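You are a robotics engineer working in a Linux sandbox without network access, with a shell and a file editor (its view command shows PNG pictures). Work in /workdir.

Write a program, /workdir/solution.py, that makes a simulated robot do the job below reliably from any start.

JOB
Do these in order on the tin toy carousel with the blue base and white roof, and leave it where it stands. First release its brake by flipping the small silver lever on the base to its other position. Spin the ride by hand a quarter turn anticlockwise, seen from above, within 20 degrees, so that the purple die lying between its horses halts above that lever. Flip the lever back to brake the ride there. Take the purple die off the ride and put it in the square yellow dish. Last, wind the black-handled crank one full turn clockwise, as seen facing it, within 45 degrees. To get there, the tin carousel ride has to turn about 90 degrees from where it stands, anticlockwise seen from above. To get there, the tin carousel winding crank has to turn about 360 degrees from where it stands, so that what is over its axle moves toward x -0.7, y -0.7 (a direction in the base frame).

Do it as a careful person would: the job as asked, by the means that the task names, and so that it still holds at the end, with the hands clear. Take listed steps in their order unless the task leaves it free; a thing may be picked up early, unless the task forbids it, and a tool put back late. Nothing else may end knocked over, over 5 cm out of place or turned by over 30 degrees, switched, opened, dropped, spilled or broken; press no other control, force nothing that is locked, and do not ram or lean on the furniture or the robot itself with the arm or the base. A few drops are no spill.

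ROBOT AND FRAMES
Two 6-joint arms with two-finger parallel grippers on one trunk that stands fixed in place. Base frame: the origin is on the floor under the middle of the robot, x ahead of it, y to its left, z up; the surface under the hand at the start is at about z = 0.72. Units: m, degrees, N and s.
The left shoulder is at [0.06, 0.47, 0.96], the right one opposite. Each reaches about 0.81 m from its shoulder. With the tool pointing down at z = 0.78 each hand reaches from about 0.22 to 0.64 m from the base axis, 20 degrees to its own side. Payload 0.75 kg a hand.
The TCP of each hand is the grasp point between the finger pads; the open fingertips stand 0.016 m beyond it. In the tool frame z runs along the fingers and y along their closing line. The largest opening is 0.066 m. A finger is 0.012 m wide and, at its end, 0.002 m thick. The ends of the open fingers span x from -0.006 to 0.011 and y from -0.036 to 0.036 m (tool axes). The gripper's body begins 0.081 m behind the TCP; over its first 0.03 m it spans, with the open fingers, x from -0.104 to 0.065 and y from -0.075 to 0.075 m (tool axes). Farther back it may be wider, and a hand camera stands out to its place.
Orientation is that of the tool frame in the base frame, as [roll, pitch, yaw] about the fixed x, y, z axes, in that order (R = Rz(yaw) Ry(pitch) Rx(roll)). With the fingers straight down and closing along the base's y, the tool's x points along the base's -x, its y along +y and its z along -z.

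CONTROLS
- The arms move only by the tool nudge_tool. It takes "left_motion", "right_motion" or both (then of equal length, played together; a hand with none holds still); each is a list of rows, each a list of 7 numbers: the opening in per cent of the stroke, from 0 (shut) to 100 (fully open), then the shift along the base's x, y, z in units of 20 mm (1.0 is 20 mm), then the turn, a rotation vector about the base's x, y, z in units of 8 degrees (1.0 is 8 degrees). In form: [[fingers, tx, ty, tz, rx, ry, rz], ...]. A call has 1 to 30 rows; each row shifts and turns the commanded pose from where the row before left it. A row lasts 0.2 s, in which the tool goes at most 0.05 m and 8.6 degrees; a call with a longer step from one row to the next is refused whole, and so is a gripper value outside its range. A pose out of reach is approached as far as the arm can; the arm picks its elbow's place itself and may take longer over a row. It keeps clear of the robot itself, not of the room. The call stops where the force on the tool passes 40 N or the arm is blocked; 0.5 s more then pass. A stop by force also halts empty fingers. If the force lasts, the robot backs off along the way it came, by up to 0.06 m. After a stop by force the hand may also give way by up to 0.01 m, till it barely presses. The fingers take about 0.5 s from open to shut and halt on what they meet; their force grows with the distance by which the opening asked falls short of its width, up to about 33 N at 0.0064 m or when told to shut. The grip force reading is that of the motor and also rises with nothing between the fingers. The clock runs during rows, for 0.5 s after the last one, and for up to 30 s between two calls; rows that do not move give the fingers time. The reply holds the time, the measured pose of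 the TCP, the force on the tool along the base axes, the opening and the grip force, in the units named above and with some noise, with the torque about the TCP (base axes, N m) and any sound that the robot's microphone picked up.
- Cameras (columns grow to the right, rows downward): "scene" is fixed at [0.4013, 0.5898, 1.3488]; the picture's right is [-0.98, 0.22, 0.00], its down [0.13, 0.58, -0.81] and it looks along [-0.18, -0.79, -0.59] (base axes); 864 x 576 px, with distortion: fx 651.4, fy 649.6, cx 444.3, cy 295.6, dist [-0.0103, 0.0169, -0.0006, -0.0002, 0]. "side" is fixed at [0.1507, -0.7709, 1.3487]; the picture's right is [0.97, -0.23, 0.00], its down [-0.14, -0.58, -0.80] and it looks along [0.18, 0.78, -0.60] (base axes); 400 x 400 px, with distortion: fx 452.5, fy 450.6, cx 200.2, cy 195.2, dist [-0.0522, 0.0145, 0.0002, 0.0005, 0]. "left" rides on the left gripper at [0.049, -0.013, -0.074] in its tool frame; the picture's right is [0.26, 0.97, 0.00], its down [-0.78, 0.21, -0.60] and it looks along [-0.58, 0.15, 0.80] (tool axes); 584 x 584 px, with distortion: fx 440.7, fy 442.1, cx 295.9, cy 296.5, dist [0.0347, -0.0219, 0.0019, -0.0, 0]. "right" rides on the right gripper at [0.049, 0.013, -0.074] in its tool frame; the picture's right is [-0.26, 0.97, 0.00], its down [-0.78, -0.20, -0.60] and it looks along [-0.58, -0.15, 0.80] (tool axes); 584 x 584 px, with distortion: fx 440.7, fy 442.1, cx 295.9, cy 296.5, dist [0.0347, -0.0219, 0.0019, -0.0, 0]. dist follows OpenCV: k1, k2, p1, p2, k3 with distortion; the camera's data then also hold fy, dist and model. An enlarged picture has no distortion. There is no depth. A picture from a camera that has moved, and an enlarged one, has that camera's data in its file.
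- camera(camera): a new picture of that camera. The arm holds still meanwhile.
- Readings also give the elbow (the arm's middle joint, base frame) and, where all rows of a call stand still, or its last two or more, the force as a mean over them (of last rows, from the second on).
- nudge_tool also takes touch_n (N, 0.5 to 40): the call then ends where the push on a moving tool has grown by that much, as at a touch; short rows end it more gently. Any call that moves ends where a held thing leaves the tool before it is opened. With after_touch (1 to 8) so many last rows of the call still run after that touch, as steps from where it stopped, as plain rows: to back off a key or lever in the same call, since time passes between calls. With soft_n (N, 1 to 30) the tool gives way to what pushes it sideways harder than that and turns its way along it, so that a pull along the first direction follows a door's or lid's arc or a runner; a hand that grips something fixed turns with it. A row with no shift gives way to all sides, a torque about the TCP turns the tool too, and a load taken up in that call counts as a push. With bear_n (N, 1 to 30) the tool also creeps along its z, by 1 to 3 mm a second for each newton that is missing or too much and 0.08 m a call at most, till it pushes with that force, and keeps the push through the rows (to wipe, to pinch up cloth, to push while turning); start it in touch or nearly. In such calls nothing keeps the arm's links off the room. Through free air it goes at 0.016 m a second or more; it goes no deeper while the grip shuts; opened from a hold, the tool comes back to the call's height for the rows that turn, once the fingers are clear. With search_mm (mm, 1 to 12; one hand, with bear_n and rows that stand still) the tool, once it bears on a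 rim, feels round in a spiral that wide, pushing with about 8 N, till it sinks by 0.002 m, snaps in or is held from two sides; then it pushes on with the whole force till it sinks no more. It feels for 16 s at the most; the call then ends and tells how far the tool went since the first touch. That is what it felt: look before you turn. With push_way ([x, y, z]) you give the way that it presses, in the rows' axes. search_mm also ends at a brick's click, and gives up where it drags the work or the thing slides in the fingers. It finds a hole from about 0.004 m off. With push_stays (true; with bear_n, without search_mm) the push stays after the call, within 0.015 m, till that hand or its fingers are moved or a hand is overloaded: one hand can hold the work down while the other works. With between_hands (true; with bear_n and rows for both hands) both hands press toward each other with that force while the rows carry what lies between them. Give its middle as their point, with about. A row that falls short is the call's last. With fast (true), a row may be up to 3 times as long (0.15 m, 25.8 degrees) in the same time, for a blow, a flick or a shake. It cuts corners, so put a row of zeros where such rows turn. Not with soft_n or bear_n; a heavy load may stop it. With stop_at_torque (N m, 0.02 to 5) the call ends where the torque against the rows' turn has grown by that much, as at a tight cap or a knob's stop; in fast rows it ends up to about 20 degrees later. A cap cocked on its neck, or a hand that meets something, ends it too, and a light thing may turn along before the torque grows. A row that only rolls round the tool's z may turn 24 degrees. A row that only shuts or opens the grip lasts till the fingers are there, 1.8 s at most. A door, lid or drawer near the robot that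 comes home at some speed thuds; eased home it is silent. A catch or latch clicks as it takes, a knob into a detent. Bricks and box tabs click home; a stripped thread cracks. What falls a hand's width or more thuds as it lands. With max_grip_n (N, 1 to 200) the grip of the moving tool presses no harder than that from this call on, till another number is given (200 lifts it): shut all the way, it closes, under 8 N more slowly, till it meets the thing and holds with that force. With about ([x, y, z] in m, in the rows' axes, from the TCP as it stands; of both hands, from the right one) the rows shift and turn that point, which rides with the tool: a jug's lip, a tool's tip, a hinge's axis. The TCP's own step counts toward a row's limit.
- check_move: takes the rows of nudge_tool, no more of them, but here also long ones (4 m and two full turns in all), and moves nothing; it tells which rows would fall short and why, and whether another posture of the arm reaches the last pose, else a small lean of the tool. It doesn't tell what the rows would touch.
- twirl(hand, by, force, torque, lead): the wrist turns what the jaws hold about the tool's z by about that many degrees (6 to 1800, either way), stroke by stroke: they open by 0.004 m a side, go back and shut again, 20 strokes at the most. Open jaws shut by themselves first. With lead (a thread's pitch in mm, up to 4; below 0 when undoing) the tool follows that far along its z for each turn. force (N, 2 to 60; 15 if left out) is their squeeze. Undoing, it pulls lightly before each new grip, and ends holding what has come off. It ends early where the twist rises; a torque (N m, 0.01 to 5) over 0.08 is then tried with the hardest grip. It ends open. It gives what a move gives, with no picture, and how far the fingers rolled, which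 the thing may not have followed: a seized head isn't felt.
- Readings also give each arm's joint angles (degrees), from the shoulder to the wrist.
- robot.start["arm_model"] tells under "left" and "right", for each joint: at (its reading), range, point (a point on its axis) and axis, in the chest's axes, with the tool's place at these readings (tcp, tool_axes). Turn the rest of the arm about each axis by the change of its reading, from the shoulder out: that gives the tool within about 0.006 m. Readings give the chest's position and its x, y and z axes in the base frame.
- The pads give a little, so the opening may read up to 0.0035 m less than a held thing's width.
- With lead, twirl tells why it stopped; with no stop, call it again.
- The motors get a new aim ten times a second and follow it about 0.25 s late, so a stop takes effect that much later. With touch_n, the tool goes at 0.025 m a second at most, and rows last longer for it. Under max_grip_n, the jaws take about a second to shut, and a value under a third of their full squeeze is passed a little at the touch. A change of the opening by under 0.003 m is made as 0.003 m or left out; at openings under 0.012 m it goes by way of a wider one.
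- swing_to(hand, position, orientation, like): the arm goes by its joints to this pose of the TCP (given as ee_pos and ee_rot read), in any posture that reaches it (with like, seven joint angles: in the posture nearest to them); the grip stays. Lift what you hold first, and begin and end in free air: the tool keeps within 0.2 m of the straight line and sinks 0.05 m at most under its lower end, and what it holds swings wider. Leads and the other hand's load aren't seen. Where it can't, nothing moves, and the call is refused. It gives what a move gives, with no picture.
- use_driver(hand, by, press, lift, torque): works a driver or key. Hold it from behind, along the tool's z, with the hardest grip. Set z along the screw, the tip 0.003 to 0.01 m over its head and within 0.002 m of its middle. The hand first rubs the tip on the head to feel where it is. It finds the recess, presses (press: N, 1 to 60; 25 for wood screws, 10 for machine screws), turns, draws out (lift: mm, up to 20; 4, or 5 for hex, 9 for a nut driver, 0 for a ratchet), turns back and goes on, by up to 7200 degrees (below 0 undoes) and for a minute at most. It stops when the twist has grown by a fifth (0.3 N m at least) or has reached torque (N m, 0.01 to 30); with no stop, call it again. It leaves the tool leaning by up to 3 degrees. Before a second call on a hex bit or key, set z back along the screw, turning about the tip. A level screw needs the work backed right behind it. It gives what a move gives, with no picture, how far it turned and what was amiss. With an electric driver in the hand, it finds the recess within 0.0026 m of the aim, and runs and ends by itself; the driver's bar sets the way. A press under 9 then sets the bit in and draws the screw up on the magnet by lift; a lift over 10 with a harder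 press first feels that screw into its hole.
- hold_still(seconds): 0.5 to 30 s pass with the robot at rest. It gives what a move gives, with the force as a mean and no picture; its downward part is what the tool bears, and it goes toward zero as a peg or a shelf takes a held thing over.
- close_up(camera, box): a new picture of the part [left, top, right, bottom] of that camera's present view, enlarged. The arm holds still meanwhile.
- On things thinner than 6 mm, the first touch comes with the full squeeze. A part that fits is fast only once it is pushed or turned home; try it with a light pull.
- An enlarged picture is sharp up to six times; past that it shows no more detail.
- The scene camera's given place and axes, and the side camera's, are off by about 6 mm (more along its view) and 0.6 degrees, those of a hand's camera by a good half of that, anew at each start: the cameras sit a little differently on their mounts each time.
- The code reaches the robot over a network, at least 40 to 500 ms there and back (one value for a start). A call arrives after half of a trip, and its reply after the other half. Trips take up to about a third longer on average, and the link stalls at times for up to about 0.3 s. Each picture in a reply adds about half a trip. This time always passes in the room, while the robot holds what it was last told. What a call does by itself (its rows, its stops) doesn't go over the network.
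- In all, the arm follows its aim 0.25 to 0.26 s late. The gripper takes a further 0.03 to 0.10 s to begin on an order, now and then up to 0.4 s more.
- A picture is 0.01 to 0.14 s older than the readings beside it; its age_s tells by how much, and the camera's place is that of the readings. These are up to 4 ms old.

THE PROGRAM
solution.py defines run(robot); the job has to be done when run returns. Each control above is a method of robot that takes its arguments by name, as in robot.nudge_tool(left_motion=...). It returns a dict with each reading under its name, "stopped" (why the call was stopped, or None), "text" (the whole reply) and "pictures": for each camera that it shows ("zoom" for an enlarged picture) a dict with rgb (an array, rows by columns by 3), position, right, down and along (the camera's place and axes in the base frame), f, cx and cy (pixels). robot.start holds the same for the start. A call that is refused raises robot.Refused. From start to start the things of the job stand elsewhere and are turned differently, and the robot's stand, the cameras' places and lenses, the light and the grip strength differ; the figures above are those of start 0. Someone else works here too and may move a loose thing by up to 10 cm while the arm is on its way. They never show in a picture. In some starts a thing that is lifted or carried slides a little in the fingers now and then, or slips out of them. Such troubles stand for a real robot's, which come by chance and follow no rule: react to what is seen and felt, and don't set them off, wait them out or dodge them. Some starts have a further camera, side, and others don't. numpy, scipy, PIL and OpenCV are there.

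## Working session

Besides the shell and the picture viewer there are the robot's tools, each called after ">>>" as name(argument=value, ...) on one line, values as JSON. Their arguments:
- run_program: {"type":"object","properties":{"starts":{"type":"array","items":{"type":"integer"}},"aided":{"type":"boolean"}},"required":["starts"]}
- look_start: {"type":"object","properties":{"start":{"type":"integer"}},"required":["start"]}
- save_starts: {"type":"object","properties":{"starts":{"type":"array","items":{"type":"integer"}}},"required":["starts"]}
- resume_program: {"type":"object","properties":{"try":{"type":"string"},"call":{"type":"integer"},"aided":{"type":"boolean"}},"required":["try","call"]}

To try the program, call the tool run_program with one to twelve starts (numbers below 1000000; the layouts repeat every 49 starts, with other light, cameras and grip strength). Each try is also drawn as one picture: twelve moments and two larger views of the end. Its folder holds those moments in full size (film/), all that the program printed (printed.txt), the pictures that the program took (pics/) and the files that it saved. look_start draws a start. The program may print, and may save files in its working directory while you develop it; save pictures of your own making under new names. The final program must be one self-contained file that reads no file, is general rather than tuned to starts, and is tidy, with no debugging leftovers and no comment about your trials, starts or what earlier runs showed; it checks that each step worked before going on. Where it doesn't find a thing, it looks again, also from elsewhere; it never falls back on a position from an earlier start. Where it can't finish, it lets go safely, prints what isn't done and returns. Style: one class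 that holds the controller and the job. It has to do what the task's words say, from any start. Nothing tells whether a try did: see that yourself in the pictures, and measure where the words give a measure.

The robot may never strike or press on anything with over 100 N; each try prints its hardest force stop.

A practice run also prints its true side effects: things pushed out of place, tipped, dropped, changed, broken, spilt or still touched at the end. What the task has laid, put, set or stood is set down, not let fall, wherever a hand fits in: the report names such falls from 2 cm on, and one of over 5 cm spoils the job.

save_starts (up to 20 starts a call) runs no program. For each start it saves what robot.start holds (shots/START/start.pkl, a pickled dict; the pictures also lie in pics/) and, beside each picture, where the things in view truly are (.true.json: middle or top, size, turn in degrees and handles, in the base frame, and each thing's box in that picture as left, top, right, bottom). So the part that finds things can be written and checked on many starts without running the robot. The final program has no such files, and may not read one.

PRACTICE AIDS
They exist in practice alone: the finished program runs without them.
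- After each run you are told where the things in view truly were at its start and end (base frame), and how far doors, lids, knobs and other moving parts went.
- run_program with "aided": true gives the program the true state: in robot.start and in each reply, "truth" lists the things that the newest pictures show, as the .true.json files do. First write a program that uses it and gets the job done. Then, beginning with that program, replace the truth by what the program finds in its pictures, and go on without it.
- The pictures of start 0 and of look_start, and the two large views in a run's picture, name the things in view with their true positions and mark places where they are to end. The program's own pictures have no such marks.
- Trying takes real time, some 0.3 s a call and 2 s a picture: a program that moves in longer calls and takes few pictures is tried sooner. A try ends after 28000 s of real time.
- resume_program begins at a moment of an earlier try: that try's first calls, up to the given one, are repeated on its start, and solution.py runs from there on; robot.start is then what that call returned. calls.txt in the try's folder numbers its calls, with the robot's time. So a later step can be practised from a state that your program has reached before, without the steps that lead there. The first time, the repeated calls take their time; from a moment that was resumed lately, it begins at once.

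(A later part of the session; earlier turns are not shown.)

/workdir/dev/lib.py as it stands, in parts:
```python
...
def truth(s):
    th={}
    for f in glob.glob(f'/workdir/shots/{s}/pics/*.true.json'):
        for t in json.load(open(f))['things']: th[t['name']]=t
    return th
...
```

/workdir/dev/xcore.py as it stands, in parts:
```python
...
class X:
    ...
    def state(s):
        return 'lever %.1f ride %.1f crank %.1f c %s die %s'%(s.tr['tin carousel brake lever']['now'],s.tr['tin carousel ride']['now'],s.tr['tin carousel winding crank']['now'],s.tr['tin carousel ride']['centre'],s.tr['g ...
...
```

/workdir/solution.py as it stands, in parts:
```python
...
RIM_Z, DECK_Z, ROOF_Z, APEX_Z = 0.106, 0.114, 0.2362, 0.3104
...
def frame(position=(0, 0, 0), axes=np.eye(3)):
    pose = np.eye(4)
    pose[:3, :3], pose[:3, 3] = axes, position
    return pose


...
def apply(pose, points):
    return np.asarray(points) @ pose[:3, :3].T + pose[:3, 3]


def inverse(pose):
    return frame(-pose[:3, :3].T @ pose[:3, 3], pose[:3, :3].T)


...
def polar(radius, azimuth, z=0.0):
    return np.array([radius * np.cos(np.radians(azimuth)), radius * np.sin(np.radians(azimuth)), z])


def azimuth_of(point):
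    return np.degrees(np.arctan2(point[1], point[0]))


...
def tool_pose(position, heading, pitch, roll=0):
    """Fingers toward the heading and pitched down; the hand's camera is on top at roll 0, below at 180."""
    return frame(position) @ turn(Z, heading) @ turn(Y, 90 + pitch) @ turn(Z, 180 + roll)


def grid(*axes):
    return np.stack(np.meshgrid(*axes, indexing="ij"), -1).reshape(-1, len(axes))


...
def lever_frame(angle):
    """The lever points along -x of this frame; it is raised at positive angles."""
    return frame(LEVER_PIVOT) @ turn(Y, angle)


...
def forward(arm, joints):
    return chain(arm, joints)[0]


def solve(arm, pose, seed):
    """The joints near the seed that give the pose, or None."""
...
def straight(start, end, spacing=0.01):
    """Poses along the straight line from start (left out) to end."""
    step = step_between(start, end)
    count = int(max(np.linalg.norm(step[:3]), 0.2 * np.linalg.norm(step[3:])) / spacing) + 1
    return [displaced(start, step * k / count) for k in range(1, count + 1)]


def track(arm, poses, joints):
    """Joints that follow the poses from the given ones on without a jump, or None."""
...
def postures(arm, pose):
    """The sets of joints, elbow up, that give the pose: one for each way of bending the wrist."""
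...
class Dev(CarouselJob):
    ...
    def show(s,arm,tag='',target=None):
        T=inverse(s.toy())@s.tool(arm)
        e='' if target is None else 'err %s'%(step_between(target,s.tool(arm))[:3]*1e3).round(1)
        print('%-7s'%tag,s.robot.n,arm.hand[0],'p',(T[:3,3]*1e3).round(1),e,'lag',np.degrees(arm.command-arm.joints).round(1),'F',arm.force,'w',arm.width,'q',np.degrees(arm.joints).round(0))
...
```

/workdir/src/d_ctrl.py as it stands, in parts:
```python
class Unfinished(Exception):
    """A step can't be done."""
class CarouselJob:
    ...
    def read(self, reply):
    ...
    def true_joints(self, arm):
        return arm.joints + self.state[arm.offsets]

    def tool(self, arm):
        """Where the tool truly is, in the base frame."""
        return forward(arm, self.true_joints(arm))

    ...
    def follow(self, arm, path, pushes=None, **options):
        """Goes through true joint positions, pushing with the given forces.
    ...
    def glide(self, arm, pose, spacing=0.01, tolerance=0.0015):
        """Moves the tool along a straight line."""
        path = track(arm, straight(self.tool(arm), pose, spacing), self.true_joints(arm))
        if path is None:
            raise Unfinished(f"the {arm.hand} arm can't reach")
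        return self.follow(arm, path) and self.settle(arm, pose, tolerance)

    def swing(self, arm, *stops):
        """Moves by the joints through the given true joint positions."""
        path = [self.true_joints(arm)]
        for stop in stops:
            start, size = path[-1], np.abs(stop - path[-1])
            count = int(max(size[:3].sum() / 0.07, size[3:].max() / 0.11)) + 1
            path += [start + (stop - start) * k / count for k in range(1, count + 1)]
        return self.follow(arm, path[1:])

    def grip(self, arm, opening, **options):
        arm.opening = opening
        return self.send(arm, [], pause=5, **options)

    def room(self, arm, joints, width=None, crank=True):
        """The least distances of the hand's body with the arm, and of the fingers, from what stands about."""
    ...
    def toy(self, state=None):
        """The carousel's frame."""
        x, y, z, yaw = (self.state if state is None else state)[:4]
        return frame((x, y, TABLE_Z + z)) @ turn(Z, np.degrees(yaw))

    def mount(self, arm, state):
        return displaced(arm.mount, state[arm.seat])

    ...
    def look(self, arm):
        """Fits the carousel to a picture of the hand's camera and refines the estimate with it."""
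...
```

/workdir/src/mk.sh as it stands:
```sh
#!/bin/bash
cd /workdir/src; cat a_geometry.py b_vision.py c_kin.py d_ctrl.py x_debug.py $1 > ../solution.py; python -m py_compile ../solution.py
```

View /workdir/dev/o.png

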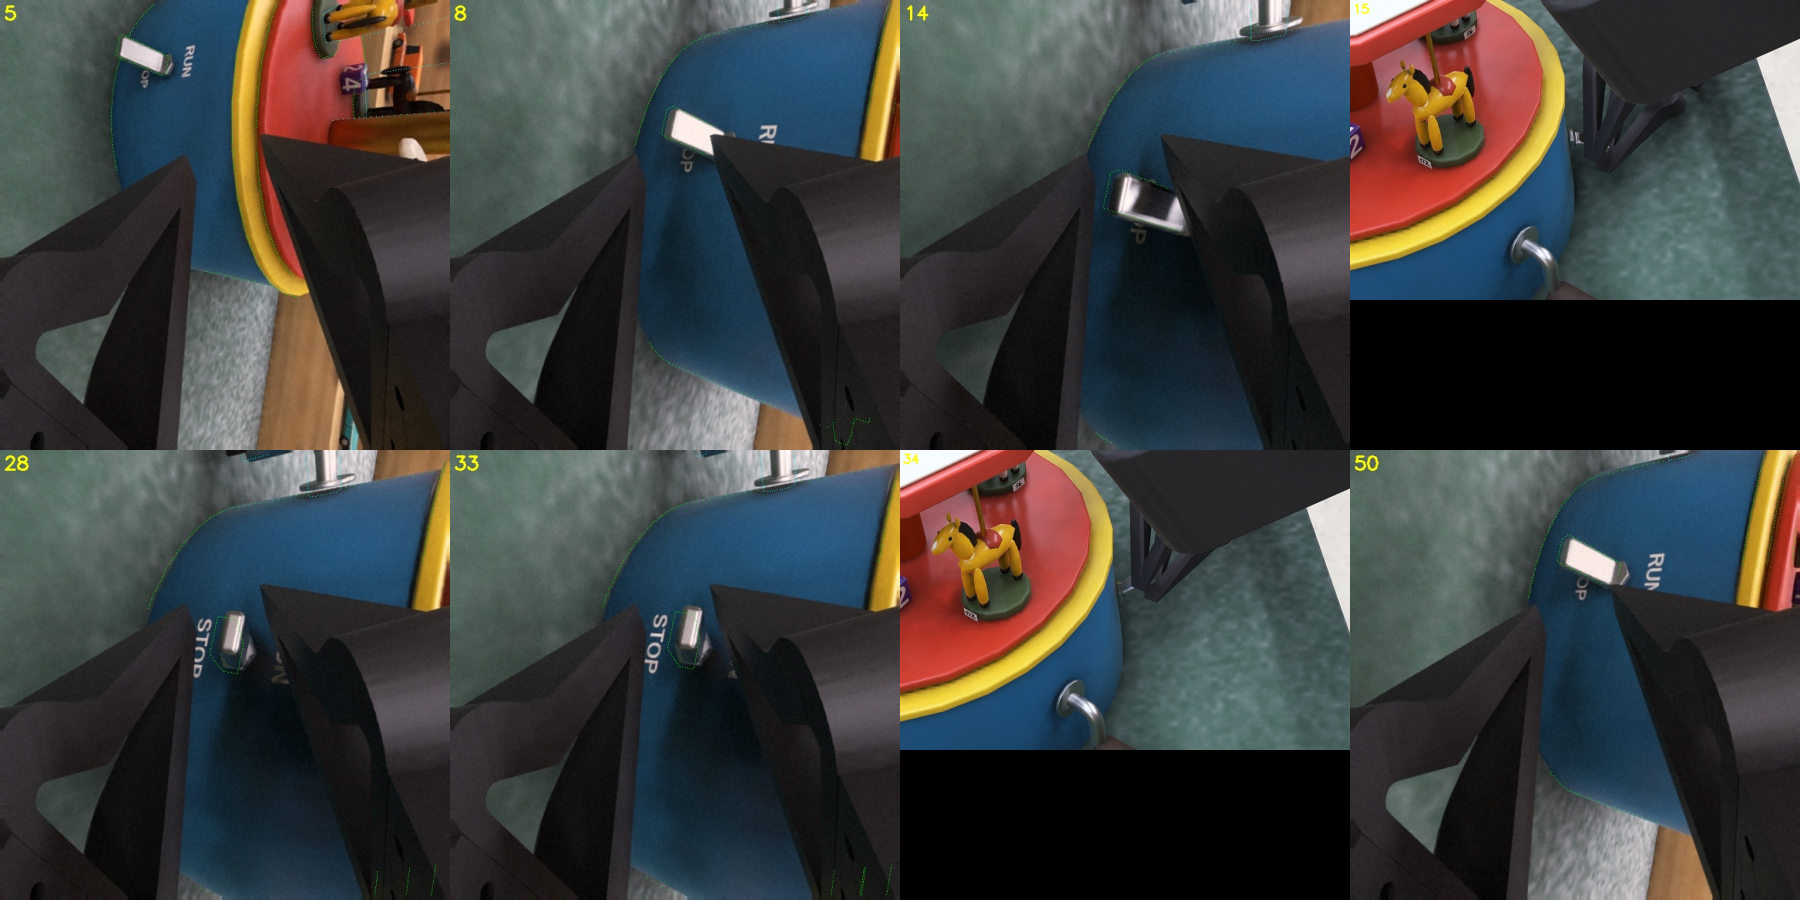

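```bash
cd /workdir/dev; python - <<'E'
from lib import *
t=truth(0)
for k in t:
    if 'carousel' in k or 'die' in k or 'dish' in k: print(t[k])
import numpy as np
for s in range(39):
    t=truth(s); c=np.array(t['tin carousel ride']['centre'])
    if 'game die' not in t: print(s,'nodie'); continue
    d=np.array(t['game die']['centre'])-c; h=np.array(t['finished badge dish']['centre'])-c if 'finished badge dish' in t else np.zeros(3)
    print(s,c[:2],'r %3d az %3d yaw %3d'%(np.hypot(*d[:2])*1e3,np.degrees(np.arctan2(d[1],d[0])),(t['game die']['yaw']+45)%90-45),(h[:2]*100).round(),end=' | ' if s%2==0 else '\n')
E
```

```text
{'name': 'tin carousel brake lever', 'centre': [0.38, 0.001, 0.763], 'handles': [[0.374, 0.001, 0.761]], 'moves': 'turns', 'axis': [0.0, 1.0, 0.0], 'pivot': [0.394, 0.001, 0.77], 'now': -0.0, 'shut_open': [0.0, 50.0], 'box': [144, 153, 159, 183]}
{'name': 'tin carousel ride', 'centre': [0.52, 0.0, 0.95], 'moves': 'turns', 'axis': [0.0, 0.0, 1.0], 'pivot': [0.52, 0.0, 0.828], 'now': 0.0, 'shut_open': [0.0, 360.0], 'box': [-4, 224, 259, 553]}
{'name': 'game die', 'centre': [0.524, 0.049, 0.843], 'size': [0.018, 0.018, 0.018], 'yaw': -129.0, 'tilt': 0, 'foot_top_z': [0.834, 0.852], 'box': [176, 333, 196, 356]}
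{'name': 'finished badge dish', 'centre': [0.428, -0.324, 0.732], 'size': [0.12, 0.12, 0.025], 'yaw': -7.0, 'tilt': 0, 'foot_top_z': [0.72, 0.745]}
{'name': 'tin carousel winding crank', 'centre': [0.404, 0.116, 0.744], 'handles': [[0.398, 0.122, 0.739]], 'moves': 'turns', 'axis': [0.71, -0.71, 0.0], 'pivot': [0.43, 0.09, 0.775], 'now': -0.0, 'shut_open': [0.0, 360.0], 'box': [241, 173, 302, 236]}
{'name': 'tin carousel', 'centre': [0.52, 0.0, 0.773], 'size': [0.256, 0.256, 0.106], 'yaw': -135.0, 'tilt': 0, 'foot_top_z': [0.72, 0.826], 'box': [125, 167, 272, 393]}
0 [0.52 0.  ] r  49 az  85 yaw -39 [ -9. -32.] | 1 [ 0.52 -0.05] r  63 az  97 yaw  21 [ -6. -30.]
2 [0.52 0.  ] r  38 az  90 yaw  11 [ -8. -36.] | 3 [0.52 0.  ] r 102 az  96 yaw -35 [ -1. -35.]
4 [0.57 0.  ] r  54 az  80 yaw  28 [-12. -40.] | 5 [0.57 0.1 ] r  55 az 109 yaw -10 [-11. -37.]
6 [ 0.52 -0.05] r  37 az  93 yaw   1 [  3. -36.] | 7 [ 0.52 -0.05] r  72 az  78 yaw -35 [ -6. -30.]
8 [ 0.52 -0.1 ] r  65 az  94 yaw  26 [ -8. -34.] | 9 [0.52 0.05] r  65 az 102 yaw -45 [-11. -36.]
10 [ 0.57 -0.05] r  67 az  89 yaw  41 [-14. -38.] | 11 [0.57 0.  ] r  84 az  79 yaw  11 [ -4. -36.]
12 [0.52 0.  ] r  94 az  82 yaw   1 [ -9. -40.] | 13 [ 0.52 -0.1 ] r  76 az  94 yaw -13 [  3. -37.]
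14 [0.52 0.  ] r  49 az  71 yaw  30 [ -6. -38.] | 15 [ 0.52 -0.1 ] r  61 az 104 yaw  17 [ -2. -38.]
16 [0.52 0.05] r 102 az  85 yaw -39 [-14. -36.] | 17 [0.52 0.05] r  26 az 112 yaw  35 [-13. -39.]
18 [ 0.52 -0.05] r  76 az  90 yaw  -7 [ -8. -37.] | 19 [ 0.47 -0.05] r  39 az  64 yaw  17 [ -4. -33.]
20 [0.57 0.  ] r  44 az  75 yaw  -1 [-17. -35.] | 21 [ 0.52 -0.05] r  57 az  82 yaw -28 [ -8. -37.]
22 [0.52 0.05] r  51 az  78 yaw  15 [ -2. -36.] | 23 [ 0.52 -0.05] r  74 az  92 yaw  33 [-12. -33.]
24 [0.57 0.  ] r  44 az  93 yaw -35 [-18. -36.] | 25 [ 0.52 -0.1 ] r  88 az 102 yaw  22 [  1. -32.]
26 [ 0.57 -0.05] r  38 az  90 yaw   1 [-16. -31.] | 27 [ 0.52 -0.05] r  44 az  76 yaw   3 [ -2. -39.]
28 [0.52 0.  ] r  49 az  91 yaw   6 [-18. -33.] | 29 [ 0.57 -0.1 ] r 104 az  99 yaw -33 [ -3. -36.]
30 [ 0.52 -0.05] r  32 az  93 yaw  40 [ -5. -37.] | 31 [0.57 0.  ] r  49 az  84 yaw  41 [-16. -26.]
32 [ 0.47 -0.05] r  74 az  75 yaw -15 [-12. -38.] | 33 [ 0.52 -0.1 ] r  96 az  82 yaw   7 [  2. -35.]
34 [ 0.52 -0.05] r  68 az  99 yaw -44 [ -8. -38.] | 35 [ 0.52 -0.05] r  62 az  72 yaw -24 [-18. -29.]
36 [ 0.52 -0.05] r  64 az  74 yaw  -9 [-15. -30.] | 37 [0.52 0.05] r  34 az 119 yaw -42 [  3. -34.]
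38 [0.52 0.  ] r  95 az  82 yaw -41 [ -4. -31.] | 
```

```bash
cd /workdir/src; python - <<'E'
s=open('d_ctrl.py').read()
a=s.index('    def swing('); b=s.index('    def grip(')
s=s[:a]+'''    def swing(self, arm, joints):
        """Goes by the joints to true joint positions."""
        start = self.true_joints(arm)
        count = int(np.abs(joints - start).max() / 1.2) + 1
        lead = np.where(joints > start, arm.leads[1], arm.leads[0])
        for stop in np.linspace(start, joints, count + 1)[1:]:
            command = stop - self.state[arm.offsets] + lead
            pose = forward(arm, command)
            self.read(self.robot.swing_to(
                hand=arm.hand, position=pose[:3, 3].tolist(), like=np.insert(np.degrees(command), 2, 0).tolist(),
                orientation=Rotation.from_matrix(pose[:3, :3]).as_euler("xyz", degrees=True).tolist()))
            if self.reply["stopped"] or np.abs(command - arm.joints)[:3].max() > 0.12:
                arm.command = arm.joints
                raise Unfinished(f"the {arm.hand} arm was stopped on its way")
            arm.command = command

    def travel(self, arm, goal):
        """Swings to true joint positions, by way of up to two others where the direct way isn't clear."""
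        start = self.true_joints(arm)
        ends = [(joints, min(self.room(arm, joints))) for joints in (start, goal)]

        def clear(first, second):
            for joints in np.linspace(first, second, int(np.abs(second - first).max() / 0.08) + 3)[1:-1]:
                needed = min([0.04] + [gap - 0.003 + 0.04 * np.abs(joints - end).max() for end, gap in ends])
                if min(self.room(arm, joints)) < needed:
                    return False
            return True

        random = np.random.default_rng(0)
        for attempt in range(200):
            shares = [(), (0.5,), (0.15,), (0.85,), (0.15, 0.85)][attempt and 1 + (attempt - 1) % 4]
            size = min(1, 0.25 + attempt / 40)
            stops = [start + (goal - start) * share + size * random.normal((0, -0.4, 0.1, 0, 0, 0), 0.2)
                     for share in shares] + [goal]
            inside = all((arm.limits[:, 0] < stop).all() and (stop < arm.limits[:, 1]).all() for stop in stops)
            if inside and all(clear(first, second) for first, second in zip([start] + stops, stops)):
                for stop in stops:
                    self.swing(arm, stop)
                return
        raise Unfinished(f"there is no clear way for the {arm.hand} arm")

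    def choose(self, arm, plans, rate):
        """The best of some plans, each a list of tool poses, with the joints at its first pose.

        rate(plan, path) gives a plan's merit; stretched or straight joints and long swings count against it.
        """
        best = (-np.inf, None, None)
        for plan in plans:
            poses = [pose for ends in zip(plan.poses, plan.poses[1:]) for pose in straight(*ends, 0.025)]
            merit = None
            for joints in postures(arm, plan.poses[0]):
                path = track(arm, poses, joints)
                if path is None:
                    continue
                path = np.array([joints] + path)
                merit = rate(plan, path) if merit is None else merit
                slack = np.min([path - arm.limits[:, 0], arm.limits[:, 1] - path])
                cost = (0.04 * max(0, 0.45 - np.abs(path[:, 4]).min()) + 0.02 * max(0, 0.9 - path[:, 2].min())
                        + 0.04 * max(0, 0.25 - slack) + 0.0004 * np.abs(joints - self.true_joints(arm)).sum())
                if merit - cost > best[0]:
                    best = (merit - cost, plan, joints)
        return best

    def face(self, arm, target, distance, azimuths, elevations):
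        """Brings the hand's camera to look at a point from one of the given directions."""
        sight = arm.mount[:3, :3] @ (0, -0.22, 1)
        aim = frame(arm.mount[:3, 3]) @ frame(axes=Rotation.align_vectors([sight], [Z])[0].as_matrix())
        plans = [SimpleNamespace(poses=[tool_pose(target, azimuth + 180, elevation, roll) @ frame(-distance * Z)
                                        @ inverse(aim)])
                 for azimuth in azimuths for elevation in elevations for roll in range(0, 360, 45)]
        merit, plan, joints = self.choose(arm, plans, lambda plan, path: min(0.05, *self.room(arm, path[0])))
        if merit < 0.015:
            return False
        self.travel(arm, joints)
        return True

'''+s[b:]
s+='''    # ------------------------------------------------------------ the lever

    def lever_poses(self, goal, heading, pitch):
        """A finger's pad lifts the lever from below; the back of the shut fingers presses it down."""
        opening, contact = (0.021, (0.003, 0.0055, 0.003)) if goal > 0 else (0.0, (0.003, 0.0115, 0.003))

        def pose(angle, gap=0.0, back=0.0):
            point = apply(lever_frame(angle), -0.023 * X)
            return (self.toy() @ tool_pose(point, heading, pitch, -90)
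                    @ frame(-np.array(contact) + (0, np.sign(goal) * gap, -back)))

        return SimpleNamespace(opening=opening, pose=pose,
                               poses=[frame(0.05 * Z) @ pose(-goal, 0.0055, 0.09), pose(-goal, 0.0055, 0.04),
                                      pose(-goal, 0.0055), pose(goal)])

    def flip_lever(self, goal):
        arm, way = self.arms["right"], np.sign(goal)

        def rate(plan, path):
            body, tips = np.min([self.room(arm, joints, plan.opening) for joints in path[-4:]], 0)
            return min(body, 0.018) + 2 * min(tips, 0.003) - 0.0004 * plan.pitch

        plans = []
        for heading, pitch in grid(range(35, 70, 5), range(26, 40, 3)):
            plans.append(self.lever_poses(goal, heading, pitch))
            plans[-1].heading, plans[-1].pitch = heading, pitch
        merit, plan, joints = self.choose(arm, plans, rate)
        print(merit, plan.heading, plan.pitch, np.degrees(joints).round())
        self.grip(arm, plan.opening)
        self.travel(arm, joints)
        self.look(arm)
        self.glide(arm, plan.pose(-goal, 0.0055, 0.04), tolerance=0.003)
        self.look(arm)
        self.glide(arm, plan.pose(-goal, 0.0055), 0.006, 0.002)
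        for push in range(2, 32, 2):
            rise = (self.tool(arm) - plan.pose(0))[2, 3]
            angle = np.degrees(np.arcsin(np.clip(rise / 0.023, -1, 1)))
            if angle * way > 8 or "click" in self.reply.get("heard", ""):
                break
            angle = np.clip(angle + 10 * way, -20, 20)
            joints = solve(arm, plan.pose(angle), self.true_joints(arm))
            self.follow(arm, [joints], [way * push * (self.toy() @ lever_frame(angle))[:3, 2]])
            self.show(arm, 'F%d' % push); print('    ', self.robot.truth())
        self.lever = goal
        self.glide(arm, plan.pose(goal, 0.0055), tolerance=0.01)
        self.glide(arm, plan.pose(goal, 0.0055, 0.05), tolerance=0.01)
        self.glide(arm, frame(0.05 * Z) @ plan.pose(goal, 0.0055, 0.09), 0.02, tolerance=0.02)
        self.look(arm)

    # ------------------------------------------------------------ the ride

    def drag_roof(self, degrees):
        """Turns the ride with the shut fingertips resting on its roof."""
        arm = self.arms["right"]
        middle = azimuth_of(apply(inverse(self.toy()), arm.points[1]))
        radius = 0.095
        height = 0.2518 + (APEX_Z - 0.2518) * (0.1182 - radius) / (0.1182 - 0.0108)

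        def make(heading, pitch, roll):
            def pose(share, lift=0.0):
                point = polar(radius, middle + degrees * (share - 0.5), height + lift)
                return self.toy() @ tool_pose(point, heading, pitch, roll) @ frame((-0.004, 0, -0.016))
            return SimpleNamespace(pose=pose, name=(heading, pitch, roll), poses=[pose(0, 0.045), pose(0), pose(0.5), pose(1), pose(1, 0.045)])

        plans = [make(middle + 180 + aside, pitch, roll)
                 for aside in (-25, 0, 25) for pitch in (25, 40, 55) for roll in (0, -90, 90, 180)]
        merit, plan, joints = self.choose(arm, plans, lambda plan, path: min(0.03, *[self.room(arm, q)[0] for q in path]))
        print(merit, plan.name, np.degrees(joints).round())
        self.grip(arm, 0)
        self.travel(arm, joints)
        self.glide(arm, plan.pose(0, 0.006), 0.008, 0.003)
        self.show(arm, 'over', plan.pose(0))
        for part in np.linspace(0, 1, 5)[:-1]:
            poses = [plan.pose(share, -0.002) for share in np.linspace(part, part + 0.25, 5)]
            path = track(arm, poses, self.true_joints(arm))
            self.follow(arm, path, [-4 * Z] * len(path))
            self.show(arm, 'drag', plan.pose(part + 0.25)); print('    ', self.robot.truth())
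        self.glide(arm, frame(0.045 * Z) @ self.tool(arm), tolerance=0.02)
        print('    ', self.robot.truth())
        self.ride += degrees

'''
open('d_ctrl.py','w').write(s)
E
cat > e8.py <<'E'
def exp(j):
    c=j.robot.tr['tin carousel ride']['centre']; j.state[:2]=c[:2]
    R,L=j.arms['right'],j.arms['left']
    for a in (L,R): j.swing(a,j.PARK)
    mid=apply(j.toy(),[0,0,.13])
    print(j.face(R,mid,.36,(185,200),(15,25))); j.show(R,'face'); j.look(R)
    j.flip_lever(25)
    j.drag_roof(90)
    j.read(j.robot.hold_still(seconds=2)); print(j.robot.truth())
    j.ride=j.robot.tr['tin carousel ride']['now']
    print(j.face(R,mid,.36,(185,200),(15,25))); j.look(R)
    j.flip_lever(-25)
E
./mk.sh e8.py; python - <<'E'
import sys; sys.path.insert(0,'/workdir')
from solution import *
print(tool_pose([0,0,0],50,30,-90))
E
```

```text
[[-0.766   0.3214  0.5567  0.    ]
 [ 0.6428  0.383   0.6634  0.    ]
 [-0.      0.866  -0.5     0.    ]
 [ 0.      0.      0.      1.    ]]
```

```bash
cd /workdir/src; grep -n "contact" d_ctrl.py; sed -i 's/(0.021, (0.003, 0.0055, 0.003)) if goal > 0 else (0.0, (0.003, 0.0115, 0.003))/(0.021, (0.003, -0.0055, 0.003)) if goal > 0 else (0.0, (0.003, -0.0115, 0.003))/; s/(0, np.sign(goal) \* gap, -back)/(0, -np.sign(goal) * gap, -back)/' d_ctrl.py; grep -n "contact" d_ctrl.py; ./mk.sh e8.py
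```

```text
284:        opening, contact = (0.021, (0.003, 0.0055, 0.003)) if goal > 0 else (0.0, (0.003, 0.0115, 0.003))
289:                    @ frame(-np.array(contact) + (0, np.sign(goal) * gap, -back)))
284:        opening, contact = (0.021, (0.003, -0.0055, 0.003)) if goal > 0 else (0.0, (0.003, -0.0115, 0.003))
289:                    @ frame(-np.array(contact) + (0, -np.sign(goal) * gap, -back)))
```

>>> run_program(starts=[0], aided=true)

```text
start 0: the program ran to its end; ended at 93 s after 64 calls; force stops 0; side effects: none; picture: runs/012_start0/film.png
truly, at the start (base frame, m): tin carousel brake lever middle [0.38, 0.001, 0.763], turned to -0.0 degrees (shut 0.0, open 50.0); tin carousel ride middle [0.52, 0.0, 0.95], turned to 0.0 degrees (shut 0.0, open 360.0); game die middle [0.524, 0.049, 0.843], turned -129.0 degrees; finished badge dish middle [0.428, -0.324, 0.732], turned -7.0 degrees; tin carousel winding crank middle [0.404, 0.116, 0.744], turned to -0.0 degrees (shut 0.0, open 360.0); tin carousel middle [0.52, 0.0, 0.773], turned -135.0 degrees
truly, at the end (base frame, m): tin carousel brake lever middle [0.39, 0.013, 0.763], turned to -0.0 degrees (shut 0.0, open 50.0); tin carousel ride middle [0.53, 0.004, 0.95], turned to 85.4 degrees (shut 0.0, open 360.0); game die middle [0.482, 0.014, 0.843], turned -46.0 degrees; finished badge dish middle [0.428, -0.324, 0.732], turned -7.0 degrees; tin carousel winding crank middle [0.42, 0.126, 0.744], turned to -0.0 degrees (shut 0.0, open 360.0); tin carousel middle [0.53, 0.004, 0.773], turned -138.0 degrees
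truly, parts that move: tin carousel brake lever turns from 0 (shut) to 50 (open) degrees: -0 at the start, -0 to 50 on the way, -0 at the end; tin carousel ride turns from 0 (shut) to 360 (open) degrees: 0 at the start, -0.9 to 85.9 on the way, 85.4 at the end; tin carousel winding crank turns from 0 (shut) to 360 (open) degrees: -0 at the start, -0 to -0 on the way, -0 at the end
17.]
over    36 r p [-108.8   -8.9  275.2] err [-0.1 -1.   3.5] lag [ 0.3 -2.4 -0.8 -0.5  0.1  0.3] F [ 0.6 -0.2 -7.1] w 0.0 q [  64.   24.   83.  -53.   43. -109.]
drag    37 r p [-101.4  -46.3  268.8] err [-0.9 -2.3 -2.9] lag [-0.3 -1.2 -0.2  0.8  0.1 -0.9] F [ 5.4 12.5  5.1] w 0.0 q [  61.   19.   93.  -57.   38. -106.]
     TRUE lever 49.8 ride 20.7 crank -0.0 c [0.529, 0.004] die [0.518, 0.052, 0.843]
drag    38 r p [-80.2 -77.1 268.2] err [-1.  -2.8 -3.4] lag [-0.2 -1.2 -0.1  0.6 -0.  -0.5] F [ 6.9 12.9  2.6] w 0.0 q [  56.   16.   97.  -56.   34. -109.]
     TRUE lever 49.9 ride 41.1 crank -0.0 c [0.529, 0.004] die [0.502, 0.045, 0.843]
drag    39 r p [ -39.4 -100.7  268.3] err [ 8.4 -6.7 -3.3] lag [ 0.6  1.8 -0.1  1.7 -0.2 -0.7] F [-11.6 -16.1  14.5] w 0.0 q [  50.   18.   95.  -54.   31. -115.]
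     TRUE lever 49.9 ride 66.4 crank -0.0 c [0.529, 0.004] die [0.487, 0.029, 0.843]
drag    40 r p [  -3.2 -105.4  268.9] err [ 8.1 -5.1 -2.7] lag [ 0.5  1.8  0.2  1.1  0.1 -0.3] F [ -9.4 -12.1  12.9] w 0.0 q [  46.   21.   89.  -48.   29. -124.]
     TRUE lever 49.9 ride 85.9 crank -0.0 c [0.529, 0.004] die [0.481, 0.014, 0.843]
     TRUE lever 49.9 ride 85.4 crank -0.0 c [0.529, 0.004] die [0.481, 0.014, 0.843]
TRUE lever 49.9 ride 85.4 crank -0.0 c [0.529, 0.004] die [0.481, 0.014, 0.843]
True
look 45 r  match 0.81 hits 200 jump [-4.6 -1.   3.1] [ 0.1 -0.6  0.4] ride 83.0 TRUE lever 49.9 ride 85.4 crank -0.0 c [0.529, 0.004] die [0.481, 0.014, 0.843]
0.013126938743172712 40 26 [  69.   21.  124. -131.   36. -119.]
look 48 r  match 0.85 hits 122 jump [-0.4 -1.7 -2. ] [-0.2  0.2 -0. ] ride 82.3 TRUE lever 49.9 ride 85.4 crank -0.0 c [0.529, 0.004] die [0.481, 0.014, 0.843]
look 53 r  match 0.77 hits 116 jump [-0.5 -0.7  0. ] [ 0.1  0.2 -0. ] ride 80.4 TRUE lever 49.9 ride 85.4 crank -0.0 c [0.529, 0.004] die [0.481, 0.014, 0.843]
F2      59 r p [-145.     0.5   71.4]  lag [ 0.1  0.2  0.3  0.  -0.2 -0.3] F [6.  7.4 7.5] w 0.0 q [  64.   45.  105. -148.   37. -109.]
     TRUE lever 45.3 ride 85.4 crank -0.0 c [0.529, 0.004] die [0.481, 0.014, 0.843]
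   EXTRA 60 {'heard': 'click'}
F4      60 r p [-148.    -2.2   58.5]  lag [-0.2 -0.2 -0.1  0.2 -0.1 -0.4] F [-2.  -1.6  5.3] w 0.0 q [  64.   46.  105. -148.   36. -109.]
     TRUE lever -0.0 ride 85.4 crank -0.0 c [0.529, 0.004] die [0.481, 0.014, 0.843]
look 64 r  match 0.83 hits 134 jump [-0.   0.2  0. ] [ 0.1 -0.2  0.1] ride 80.9 TRUE lever -0.0 ride 85.4 crank -0.0 c [0.53, 0.004] die [0.482, 0.014, 0.843]
```

```bash
cd /workdir; cat mk.sh; cat src/a_geometry.py; cat src/b_vision.py
```

```text
"""Works a tin toy carousel: brake off, quarter turn, brake on, die into the dish, one turn of the crank.

Outline models of the things are fitted to the pictures. Each fit of a hand's picture also refines that
arm's joint offsets, so that the moves are planned for where the fingers truly are.
Lengths are in metres; joint angles are in radians, all other angles in degrees.
"""
from types import SimpleNamespace

import cv2
import numpy as np
from scipy.ndimage import map_coordinates
from scipy.spatial import ConvexHull
from scipy.spatial.transform import Rotation

HANDS = ("left", "right")
JOINTS = [0, 1, 3, 4, 5, 6]
STROKE = 0.066
X, Y, Z = np.eye(3)

# The carousel in its own frame: origin on the table under its axis, lever toward -x.
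TABLE_Z = 0.72
DRUM_R, RIM_R, DECK_R, ROOF_R, COLUMN_R = 0.1234, 0.1277, 0.1142, 0.1256, 0.014
RIM_Z, DECK_Z, ROOF_Z, APEX_Z = 0.106, 0.114, 0.2362, 0.3104
HORSE_R, HORSE_AZIMUTHS = 0.08, (45, 135, 225, 315)
LEVER_PIVOT, LEVER_SWING = np.array([-0.126, 0, 0.05]), 25
CRANK_AZIMUTH, CRANK_Z, CRANK_THROW = 135, 0.055, 0.036
HANDLE_R, HANDLE_SPAN = 0.01, (0.148, 0.192)
DIE_SIDE = 0.018
DISH_SIDE, DISH_HEIGHT, DISH_FLOOR = 0.12, 0.025, 0.003


# ---------------------------------------------------------------- geometry

def frame(position=(0, 0, 0), axes=np.eye(3)):
    pose = np.eye(4)
    pose[:3, :3], pose[:3, 3] = axes, position
    return pose


def turn(axis, degrees):
    return frame(axes=Rotation.from_rotvec(np.radians(degrees) * axis).as_matrix())


def apply(pose, points):
    return np.asarray(points) @ pose[:3, :3].T + pose[:3, 3]


def inverse(pose):
    return frame(-pose[:3, :3].T @ pose[:3, 3], pose[:3, :3].T)


def displaced(pose, step):
    """The pose shifted by step[:3] and turned about its own origin by the rotation vector step[3:6]."""
    return frame(pose[:3, 3] + step[:3], Rotation.from_rotvec(step[3:6]).as_matrix() @ pose[:3, :3])


def step_between(start, end):
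    return np.r_[end[:3, 3] - start[:3, 3], Rotation.from_matrix(end[:3, :3] @ start[:3, :3].T).as_rotvec()]


def polar(radius, azimuth, z=0.0):
    return np.array([radius * np.cos(np.radians(azimuth)), radius * np.sin(np.radians(azimuth)), z])


def azimuth_of(point):
    return np.degrees(np.arctan2(point[1], point[0]))


def wrapped(degrees, period=360):
    return (degrees + period / 2) % period - period / 2


def tool_pose(position, heading, pitch, roll=0):
    """Fingers toward the heading and pitched down; the hand's camera is on top at roll 0, below at 180."""
    return frame(position) @ turn(Z, heading) @ turn(Y, 90 + pitch) @ turn(Z, 180 + roll)


def grid(*axes):
    return np.stack(np.meshgrid(*axes, indexing="ij"), -1).reshape(-1, len(axes))


def box(low, high):
    return grid(*zip(low, high))


def prism(radius, bottom, top, sides, top_radius=None):
    return np.array([polar(r, 360 * (k + 0.5) / sides, z) for k in range(sides)
                     for r, z in ((radius, bottom), (top_radius or radius, top))])


def placed(pose, solids):
    return [(colour, apply(pose, corners)) for colour, corners in solids]


# ---------------------------------------------------------------- shapes: lists of (colour, convex corners)

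BASE = [("blue", prism(DRUM_R, 0, 0.1013, 48)), ("yellow", prism(RIM_R, 0.1013, RIM_Z, 48)),
        ("red", prism(DECK_R, 0.108, DECK_Z, 48)), (None, prism(COLUMN_R, DECK_Z, ROOF_Z, 12))]
RIDE = [("red", prism(ROOF_R, ROOF_Z, 0.2518, 12)), ("white", prism(0.1203, 0.2518, APEX_Z, 12, 0.011))]
HORSE = [("not red", prism(0.02, DECK_Z, 0.12, 16)), (None, box((-0.008, -0.03, 0.122), (0.008, 0.022, 0.185)))]
RIDE += [part for azimuth in HORSE_AZIMUTHS for part in placed(turn(Z, azimuth) @ frame(HORSE_R * X), HORSE)]
LEVER = [("not blue", box((-0.0275, -0.005, -0.0025), (0, 0.005, 0.0025)))]
DIE = [("purple", box([-DIE_SIDE / 2] * 3, [DIE_SIDE / 2] * 3))]
DISH = [("yellow", box((-DISH_SIDE / 2, -DISH_SIDE / 2, 0), (DISH_SIDE / 2, DISH_SIDE / 2, DISH_HEIGHT)))]
CRANK = [("brown", apply(frame(-CRANK_THROW * Z) @ turn(Y, 90), prism(HANDLE_R, *HANDLE_SPAN, 16))),
         (None, box((0.143, -0.005, -CRANK_THROW), (0.152, 0.005, 0.005))),
         (None, apply(turn(Y, 90), prism(0.007, DRUM_R, 0.148, 8)))]


def lever_frame(angle):
    """The lever points along -x of this frame; it is raised at positive angles."""
    return frame(LEVER_PIVOT) @ turn(Y, angle)


def crank_frame(angle):
    """The axle points out along x of this frame; the handle hangs at 0 and the angle counts clockwise."""
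    return turn(Z, CRANK_AZIMUTH) @ frame(CRANK_Z * Z) @ turn(X, -angle)


def carousel(ride, lever, crank):
    return BASE + placed(turn(Z, ride), RIDE) + placed(lever_frame(lever), LEVER) + placed(crank_frame(crank), CRANK)


def fingers(width, margin=0.0):
    tip = grid((-0.001 - margin, 0.0086 + margin), (-0.0002 - margin, 0.0018 + margin), [0.016 + margin])
    root = grid((-0.022 - 2 * margin, 0.022 + 4 * margin), (0.0054 - margin, 0.0274 + margin), [-0.047])
    return [("dark", (np.r_[tip, root] + width / 2 * Y) * [1, side, 1]) for side in (1, -1)]


# ---------------------------------------------------------------- pictures

def make_view(picture):
    """A picture without distortion, with one map for each colour that an outline can have."""
    matrix = np.array([[picture["f"], 0, picture["cx"]], [0, picture.get("fy", picture["f"]), picture["cy"]], [0, 0, 1]])
    rgb = np.ascontiguousarray(picture["rgb"])
    if "dist" in picture:
        lookup = cv2.initUndistortRectifyMap(matrix, np.array(picture["dist"], float), None, matrix,
                                             rgb.shape[1::-1], cv2.CV_32FC1)
        rgb = cv2.remap(rgb, *lookup, cv2.INTER_LINEAR, borderMode=cv2.BORDER_REPLICATE)
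    smooth = cv2.GaussianBlur(rgb.astype(np.float32), (0, 0), 0.8)
    r, g, b = cv2.split(smooth)
    top, low = smooth.max(2) + 15, smooth.min(2)

    def ramp(value, start, end):
        return np.clip((value - start) / (end - start), 0, 1)

    maps = {"red": ramp((r - np.maximum(g, b)) / top, 0.15, 0.5),
            "yellow": ramp((np.minimum(r, g) - b) / top, 0.15, 0.5),
            "blue": ramp(np.minimum(b - r, 2.5 * (b - g)) / top, 0.1, 0.45),
            "purple": ramp(np.minimum(1.8 * (r - g), b - g) / top, 0.05, 0.35),
            "brown": ramp((r - g) / top, -0.12, 0.1),
            "white": ramp(2 * low - top, 0, 120),
            "dark": np.clip(1.6 - np.log(top / 35) - 2.5 * (top - 15 - low) / top, 0, 1.5)}
    maps.update({"not red": 1 - maps["red"], "not blue": 1 - maps["blue"]})
    axes = Rotation.from_matrix(np.c_[picture["right"], picture["down"], picture["along"]]).as_matrix()
    return SimpleNamespace(rgb=rgb, maps=maps, pose=frame(picture["position"], axes), covers=[],
                           focal=np.diag(matrix)[:2], centre=matrix[:2, 2], size=np.array(rgb.shape[1::-1]))


def project(view, points):
    """Pixels of points in the camera's frame."""
    return points[..., :2] / np.maximum(points[..., 2:], 1e-4) * view.focal + view.centre


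def sample(image, pixels):
    return map_coordinates(image, [pixels[..., 1], pixels[..., 0]], order=1, mode="nearest")


def hidden(points, hulls):
    """Which points in the camera's frame lie behind one of the hulls."""
    result = np.zeros(len(points), bool)
    end = 1 - 0.003 / np.linalg.norm(points, axis=1)
    for hull in hulls:
        slope = points @ hull.equations[:, :3].T
        crossing = -hull.equations[:, 3] / np.where(slope == 0, 1e-12, slope)
        result |= np.where(slope < 0, crossing, 0).max(1) < np.minimum(np.where(slope > 0, crossing, 1).min(1), end)
    return result


def outlines(view, solids, spacing=7):
    """Visible outline points of each coloured solid (camera frame), some pixels apart, with outward normals."""
    hulls = [ConvexHull(corners) for _, corners in solids + view.covers]
    for index, (colour, corners) in enumerate(solids):
        if colour is None:
            continue
        hull = hulls[index]
        front = hull.equations[:, 3] > 0
        face, side = np.nonzero(front[:, None] & ~front[hull.neighbors])
        first, second = hull.simplices[face, (side + 1) % 3], hull.simplices[face, (side + 2) % 3]
        length = np.linalg.norm(project(view, corners[first]) - project(view, corners[second]), axis=1)
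        counts = np.clip(np.round(length / spacing), 1, 30).astype(int)
        share = np.concatenate([[]] + [(np.arange(n) + 0.5) / n for n in counts])
        mix = np.zeros((len(share), len(corners)))
        first, second = np.repeat(first, counts), np.repeat(second, counts)
        mix[np.arange(len(share)), first], mix[np.arange(len(share)), second] = 1 - share, share
        points = mix @ corners
        pixels = project(view, points)
        seen = (points[:, 2] > 0.02) & (pixels > 5).all(1) & (pixels < view.size - 6).all(1)
        seen &= ~hidden(points, hulls[:index] + hulls[index + 1:])
        if seen.any():
            planes = np.cross(corners[first[seen]], corners[second[seen]])
            normals = planes[:, :2] * -np.sign(planes @ corners.mean(0))[:, None]
            yield SimpleNamespace(index=index, colour=colour, mix=mix[seen], points=points[seen], pixels=pixels[seen],
                                  normals=normals / np.linalg.norm(normals, axis=1, keepdims=True))


def find_edges(view, solids, reach):
    """The outlines, each point with the pixel where its colour ends, looked for within reach pixels."""
    edges = list(outlines(view, solids))
    steps = np.arange(-reach - 4.0, reach + 5)
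    for edge in edges:
        profile = sample(view.maps[edge.colour], edge.pixels[:, None] + steps[:, None] * edge.normals[:, None])
        windows = np.lib.stride_tricks.sliding_window_view(profile, 9, axis=1)
        contrast = windows[..., :4].mean(2) - windows[..., 5:].mean(2)
        best = np.argmax(contrast * (1 - 0.3 * np.abs(steps[4:-4]) / reach), 1)
        rows = np.arange(len(best))
        window = windows[rows, best]
        inner, outer = window[:, :2].mean(1, keepdims=True), window[:, -2:].mean(1, keepdims=True)
        shift = steps[4:-4][best] - 4.5 + np.clip((window - outer) / np.maximum(inner - outer, 1e-3), 0, 1).sum(1)
        edge.pixels, edge.found = edge.pixels + shift[:, None] * edge.normals, contrast[rows, best] > 0.35
    return edges


def fit(view, build, guess, prior, covariance, reaches):
    """Fits the values of build(values), a list of solids in the camera's frame, to the picture's edges."""
    def misses(values):
        solids = build(values)
        return np.concatenate([[]] + [((project(view, e.mix @ solids[e.index][1]) - e.pixels) * e.normals).sum(1)
                                      for e in edges])

    values, belief = np.array(guess, float), np.linalg.inv(covariance)
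    for reach in reaches:
        edges = find_edges(view, build(values), reach)
        found = np.concatenate([[]] + [edge.found for edge in edges])
        scale = max(1, reach / 5)
        miss = misses(values)
        slopes = np.array([(misses(values + step) - miss) / 1e-5 for step in 1e-5 * np.eye(len(values))]).T
        for _ in range(5):
            weights = found / (9 * (scale ** 2 + miss ** 2))
            information = slopes.T @ (slopes * weights[:, None])
            values -= np.linalg.solve(information + belief, slopes.T @ (weights * miss) + belief @ (values - prior))
            miss = misses(values)
    hits = found * (np.abs(miss) < 2)
    return SimpleNamespace(values=values, information=information, hits=hits.sum(),
                           match=hits.sum() / max(1, len(hits)))


def shift_scores(view, solids, shifts, gap):
    """How well the outlines meet their colours' edges, to gap pixels, for each shift (camera frame)."""
    total, count = np.zeros(len(shifts)), 0
    for edge in outlines(view, solids, 14):
        image = cv2.GaussianBlur(view.maps[edge.colour], (0, 0), gap / 2)
        pixels = project(view, edge.points + shifts[:, None])
        across = gap * edge.normals
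        total += (sample(image, pixels - across) - sample(image, pixels + across)).clip(-0.3, 0.8).sum(1)
        count += len(edge.points)
    return total / max(count, 8)

cat: mk.sh: No such file or directory
```

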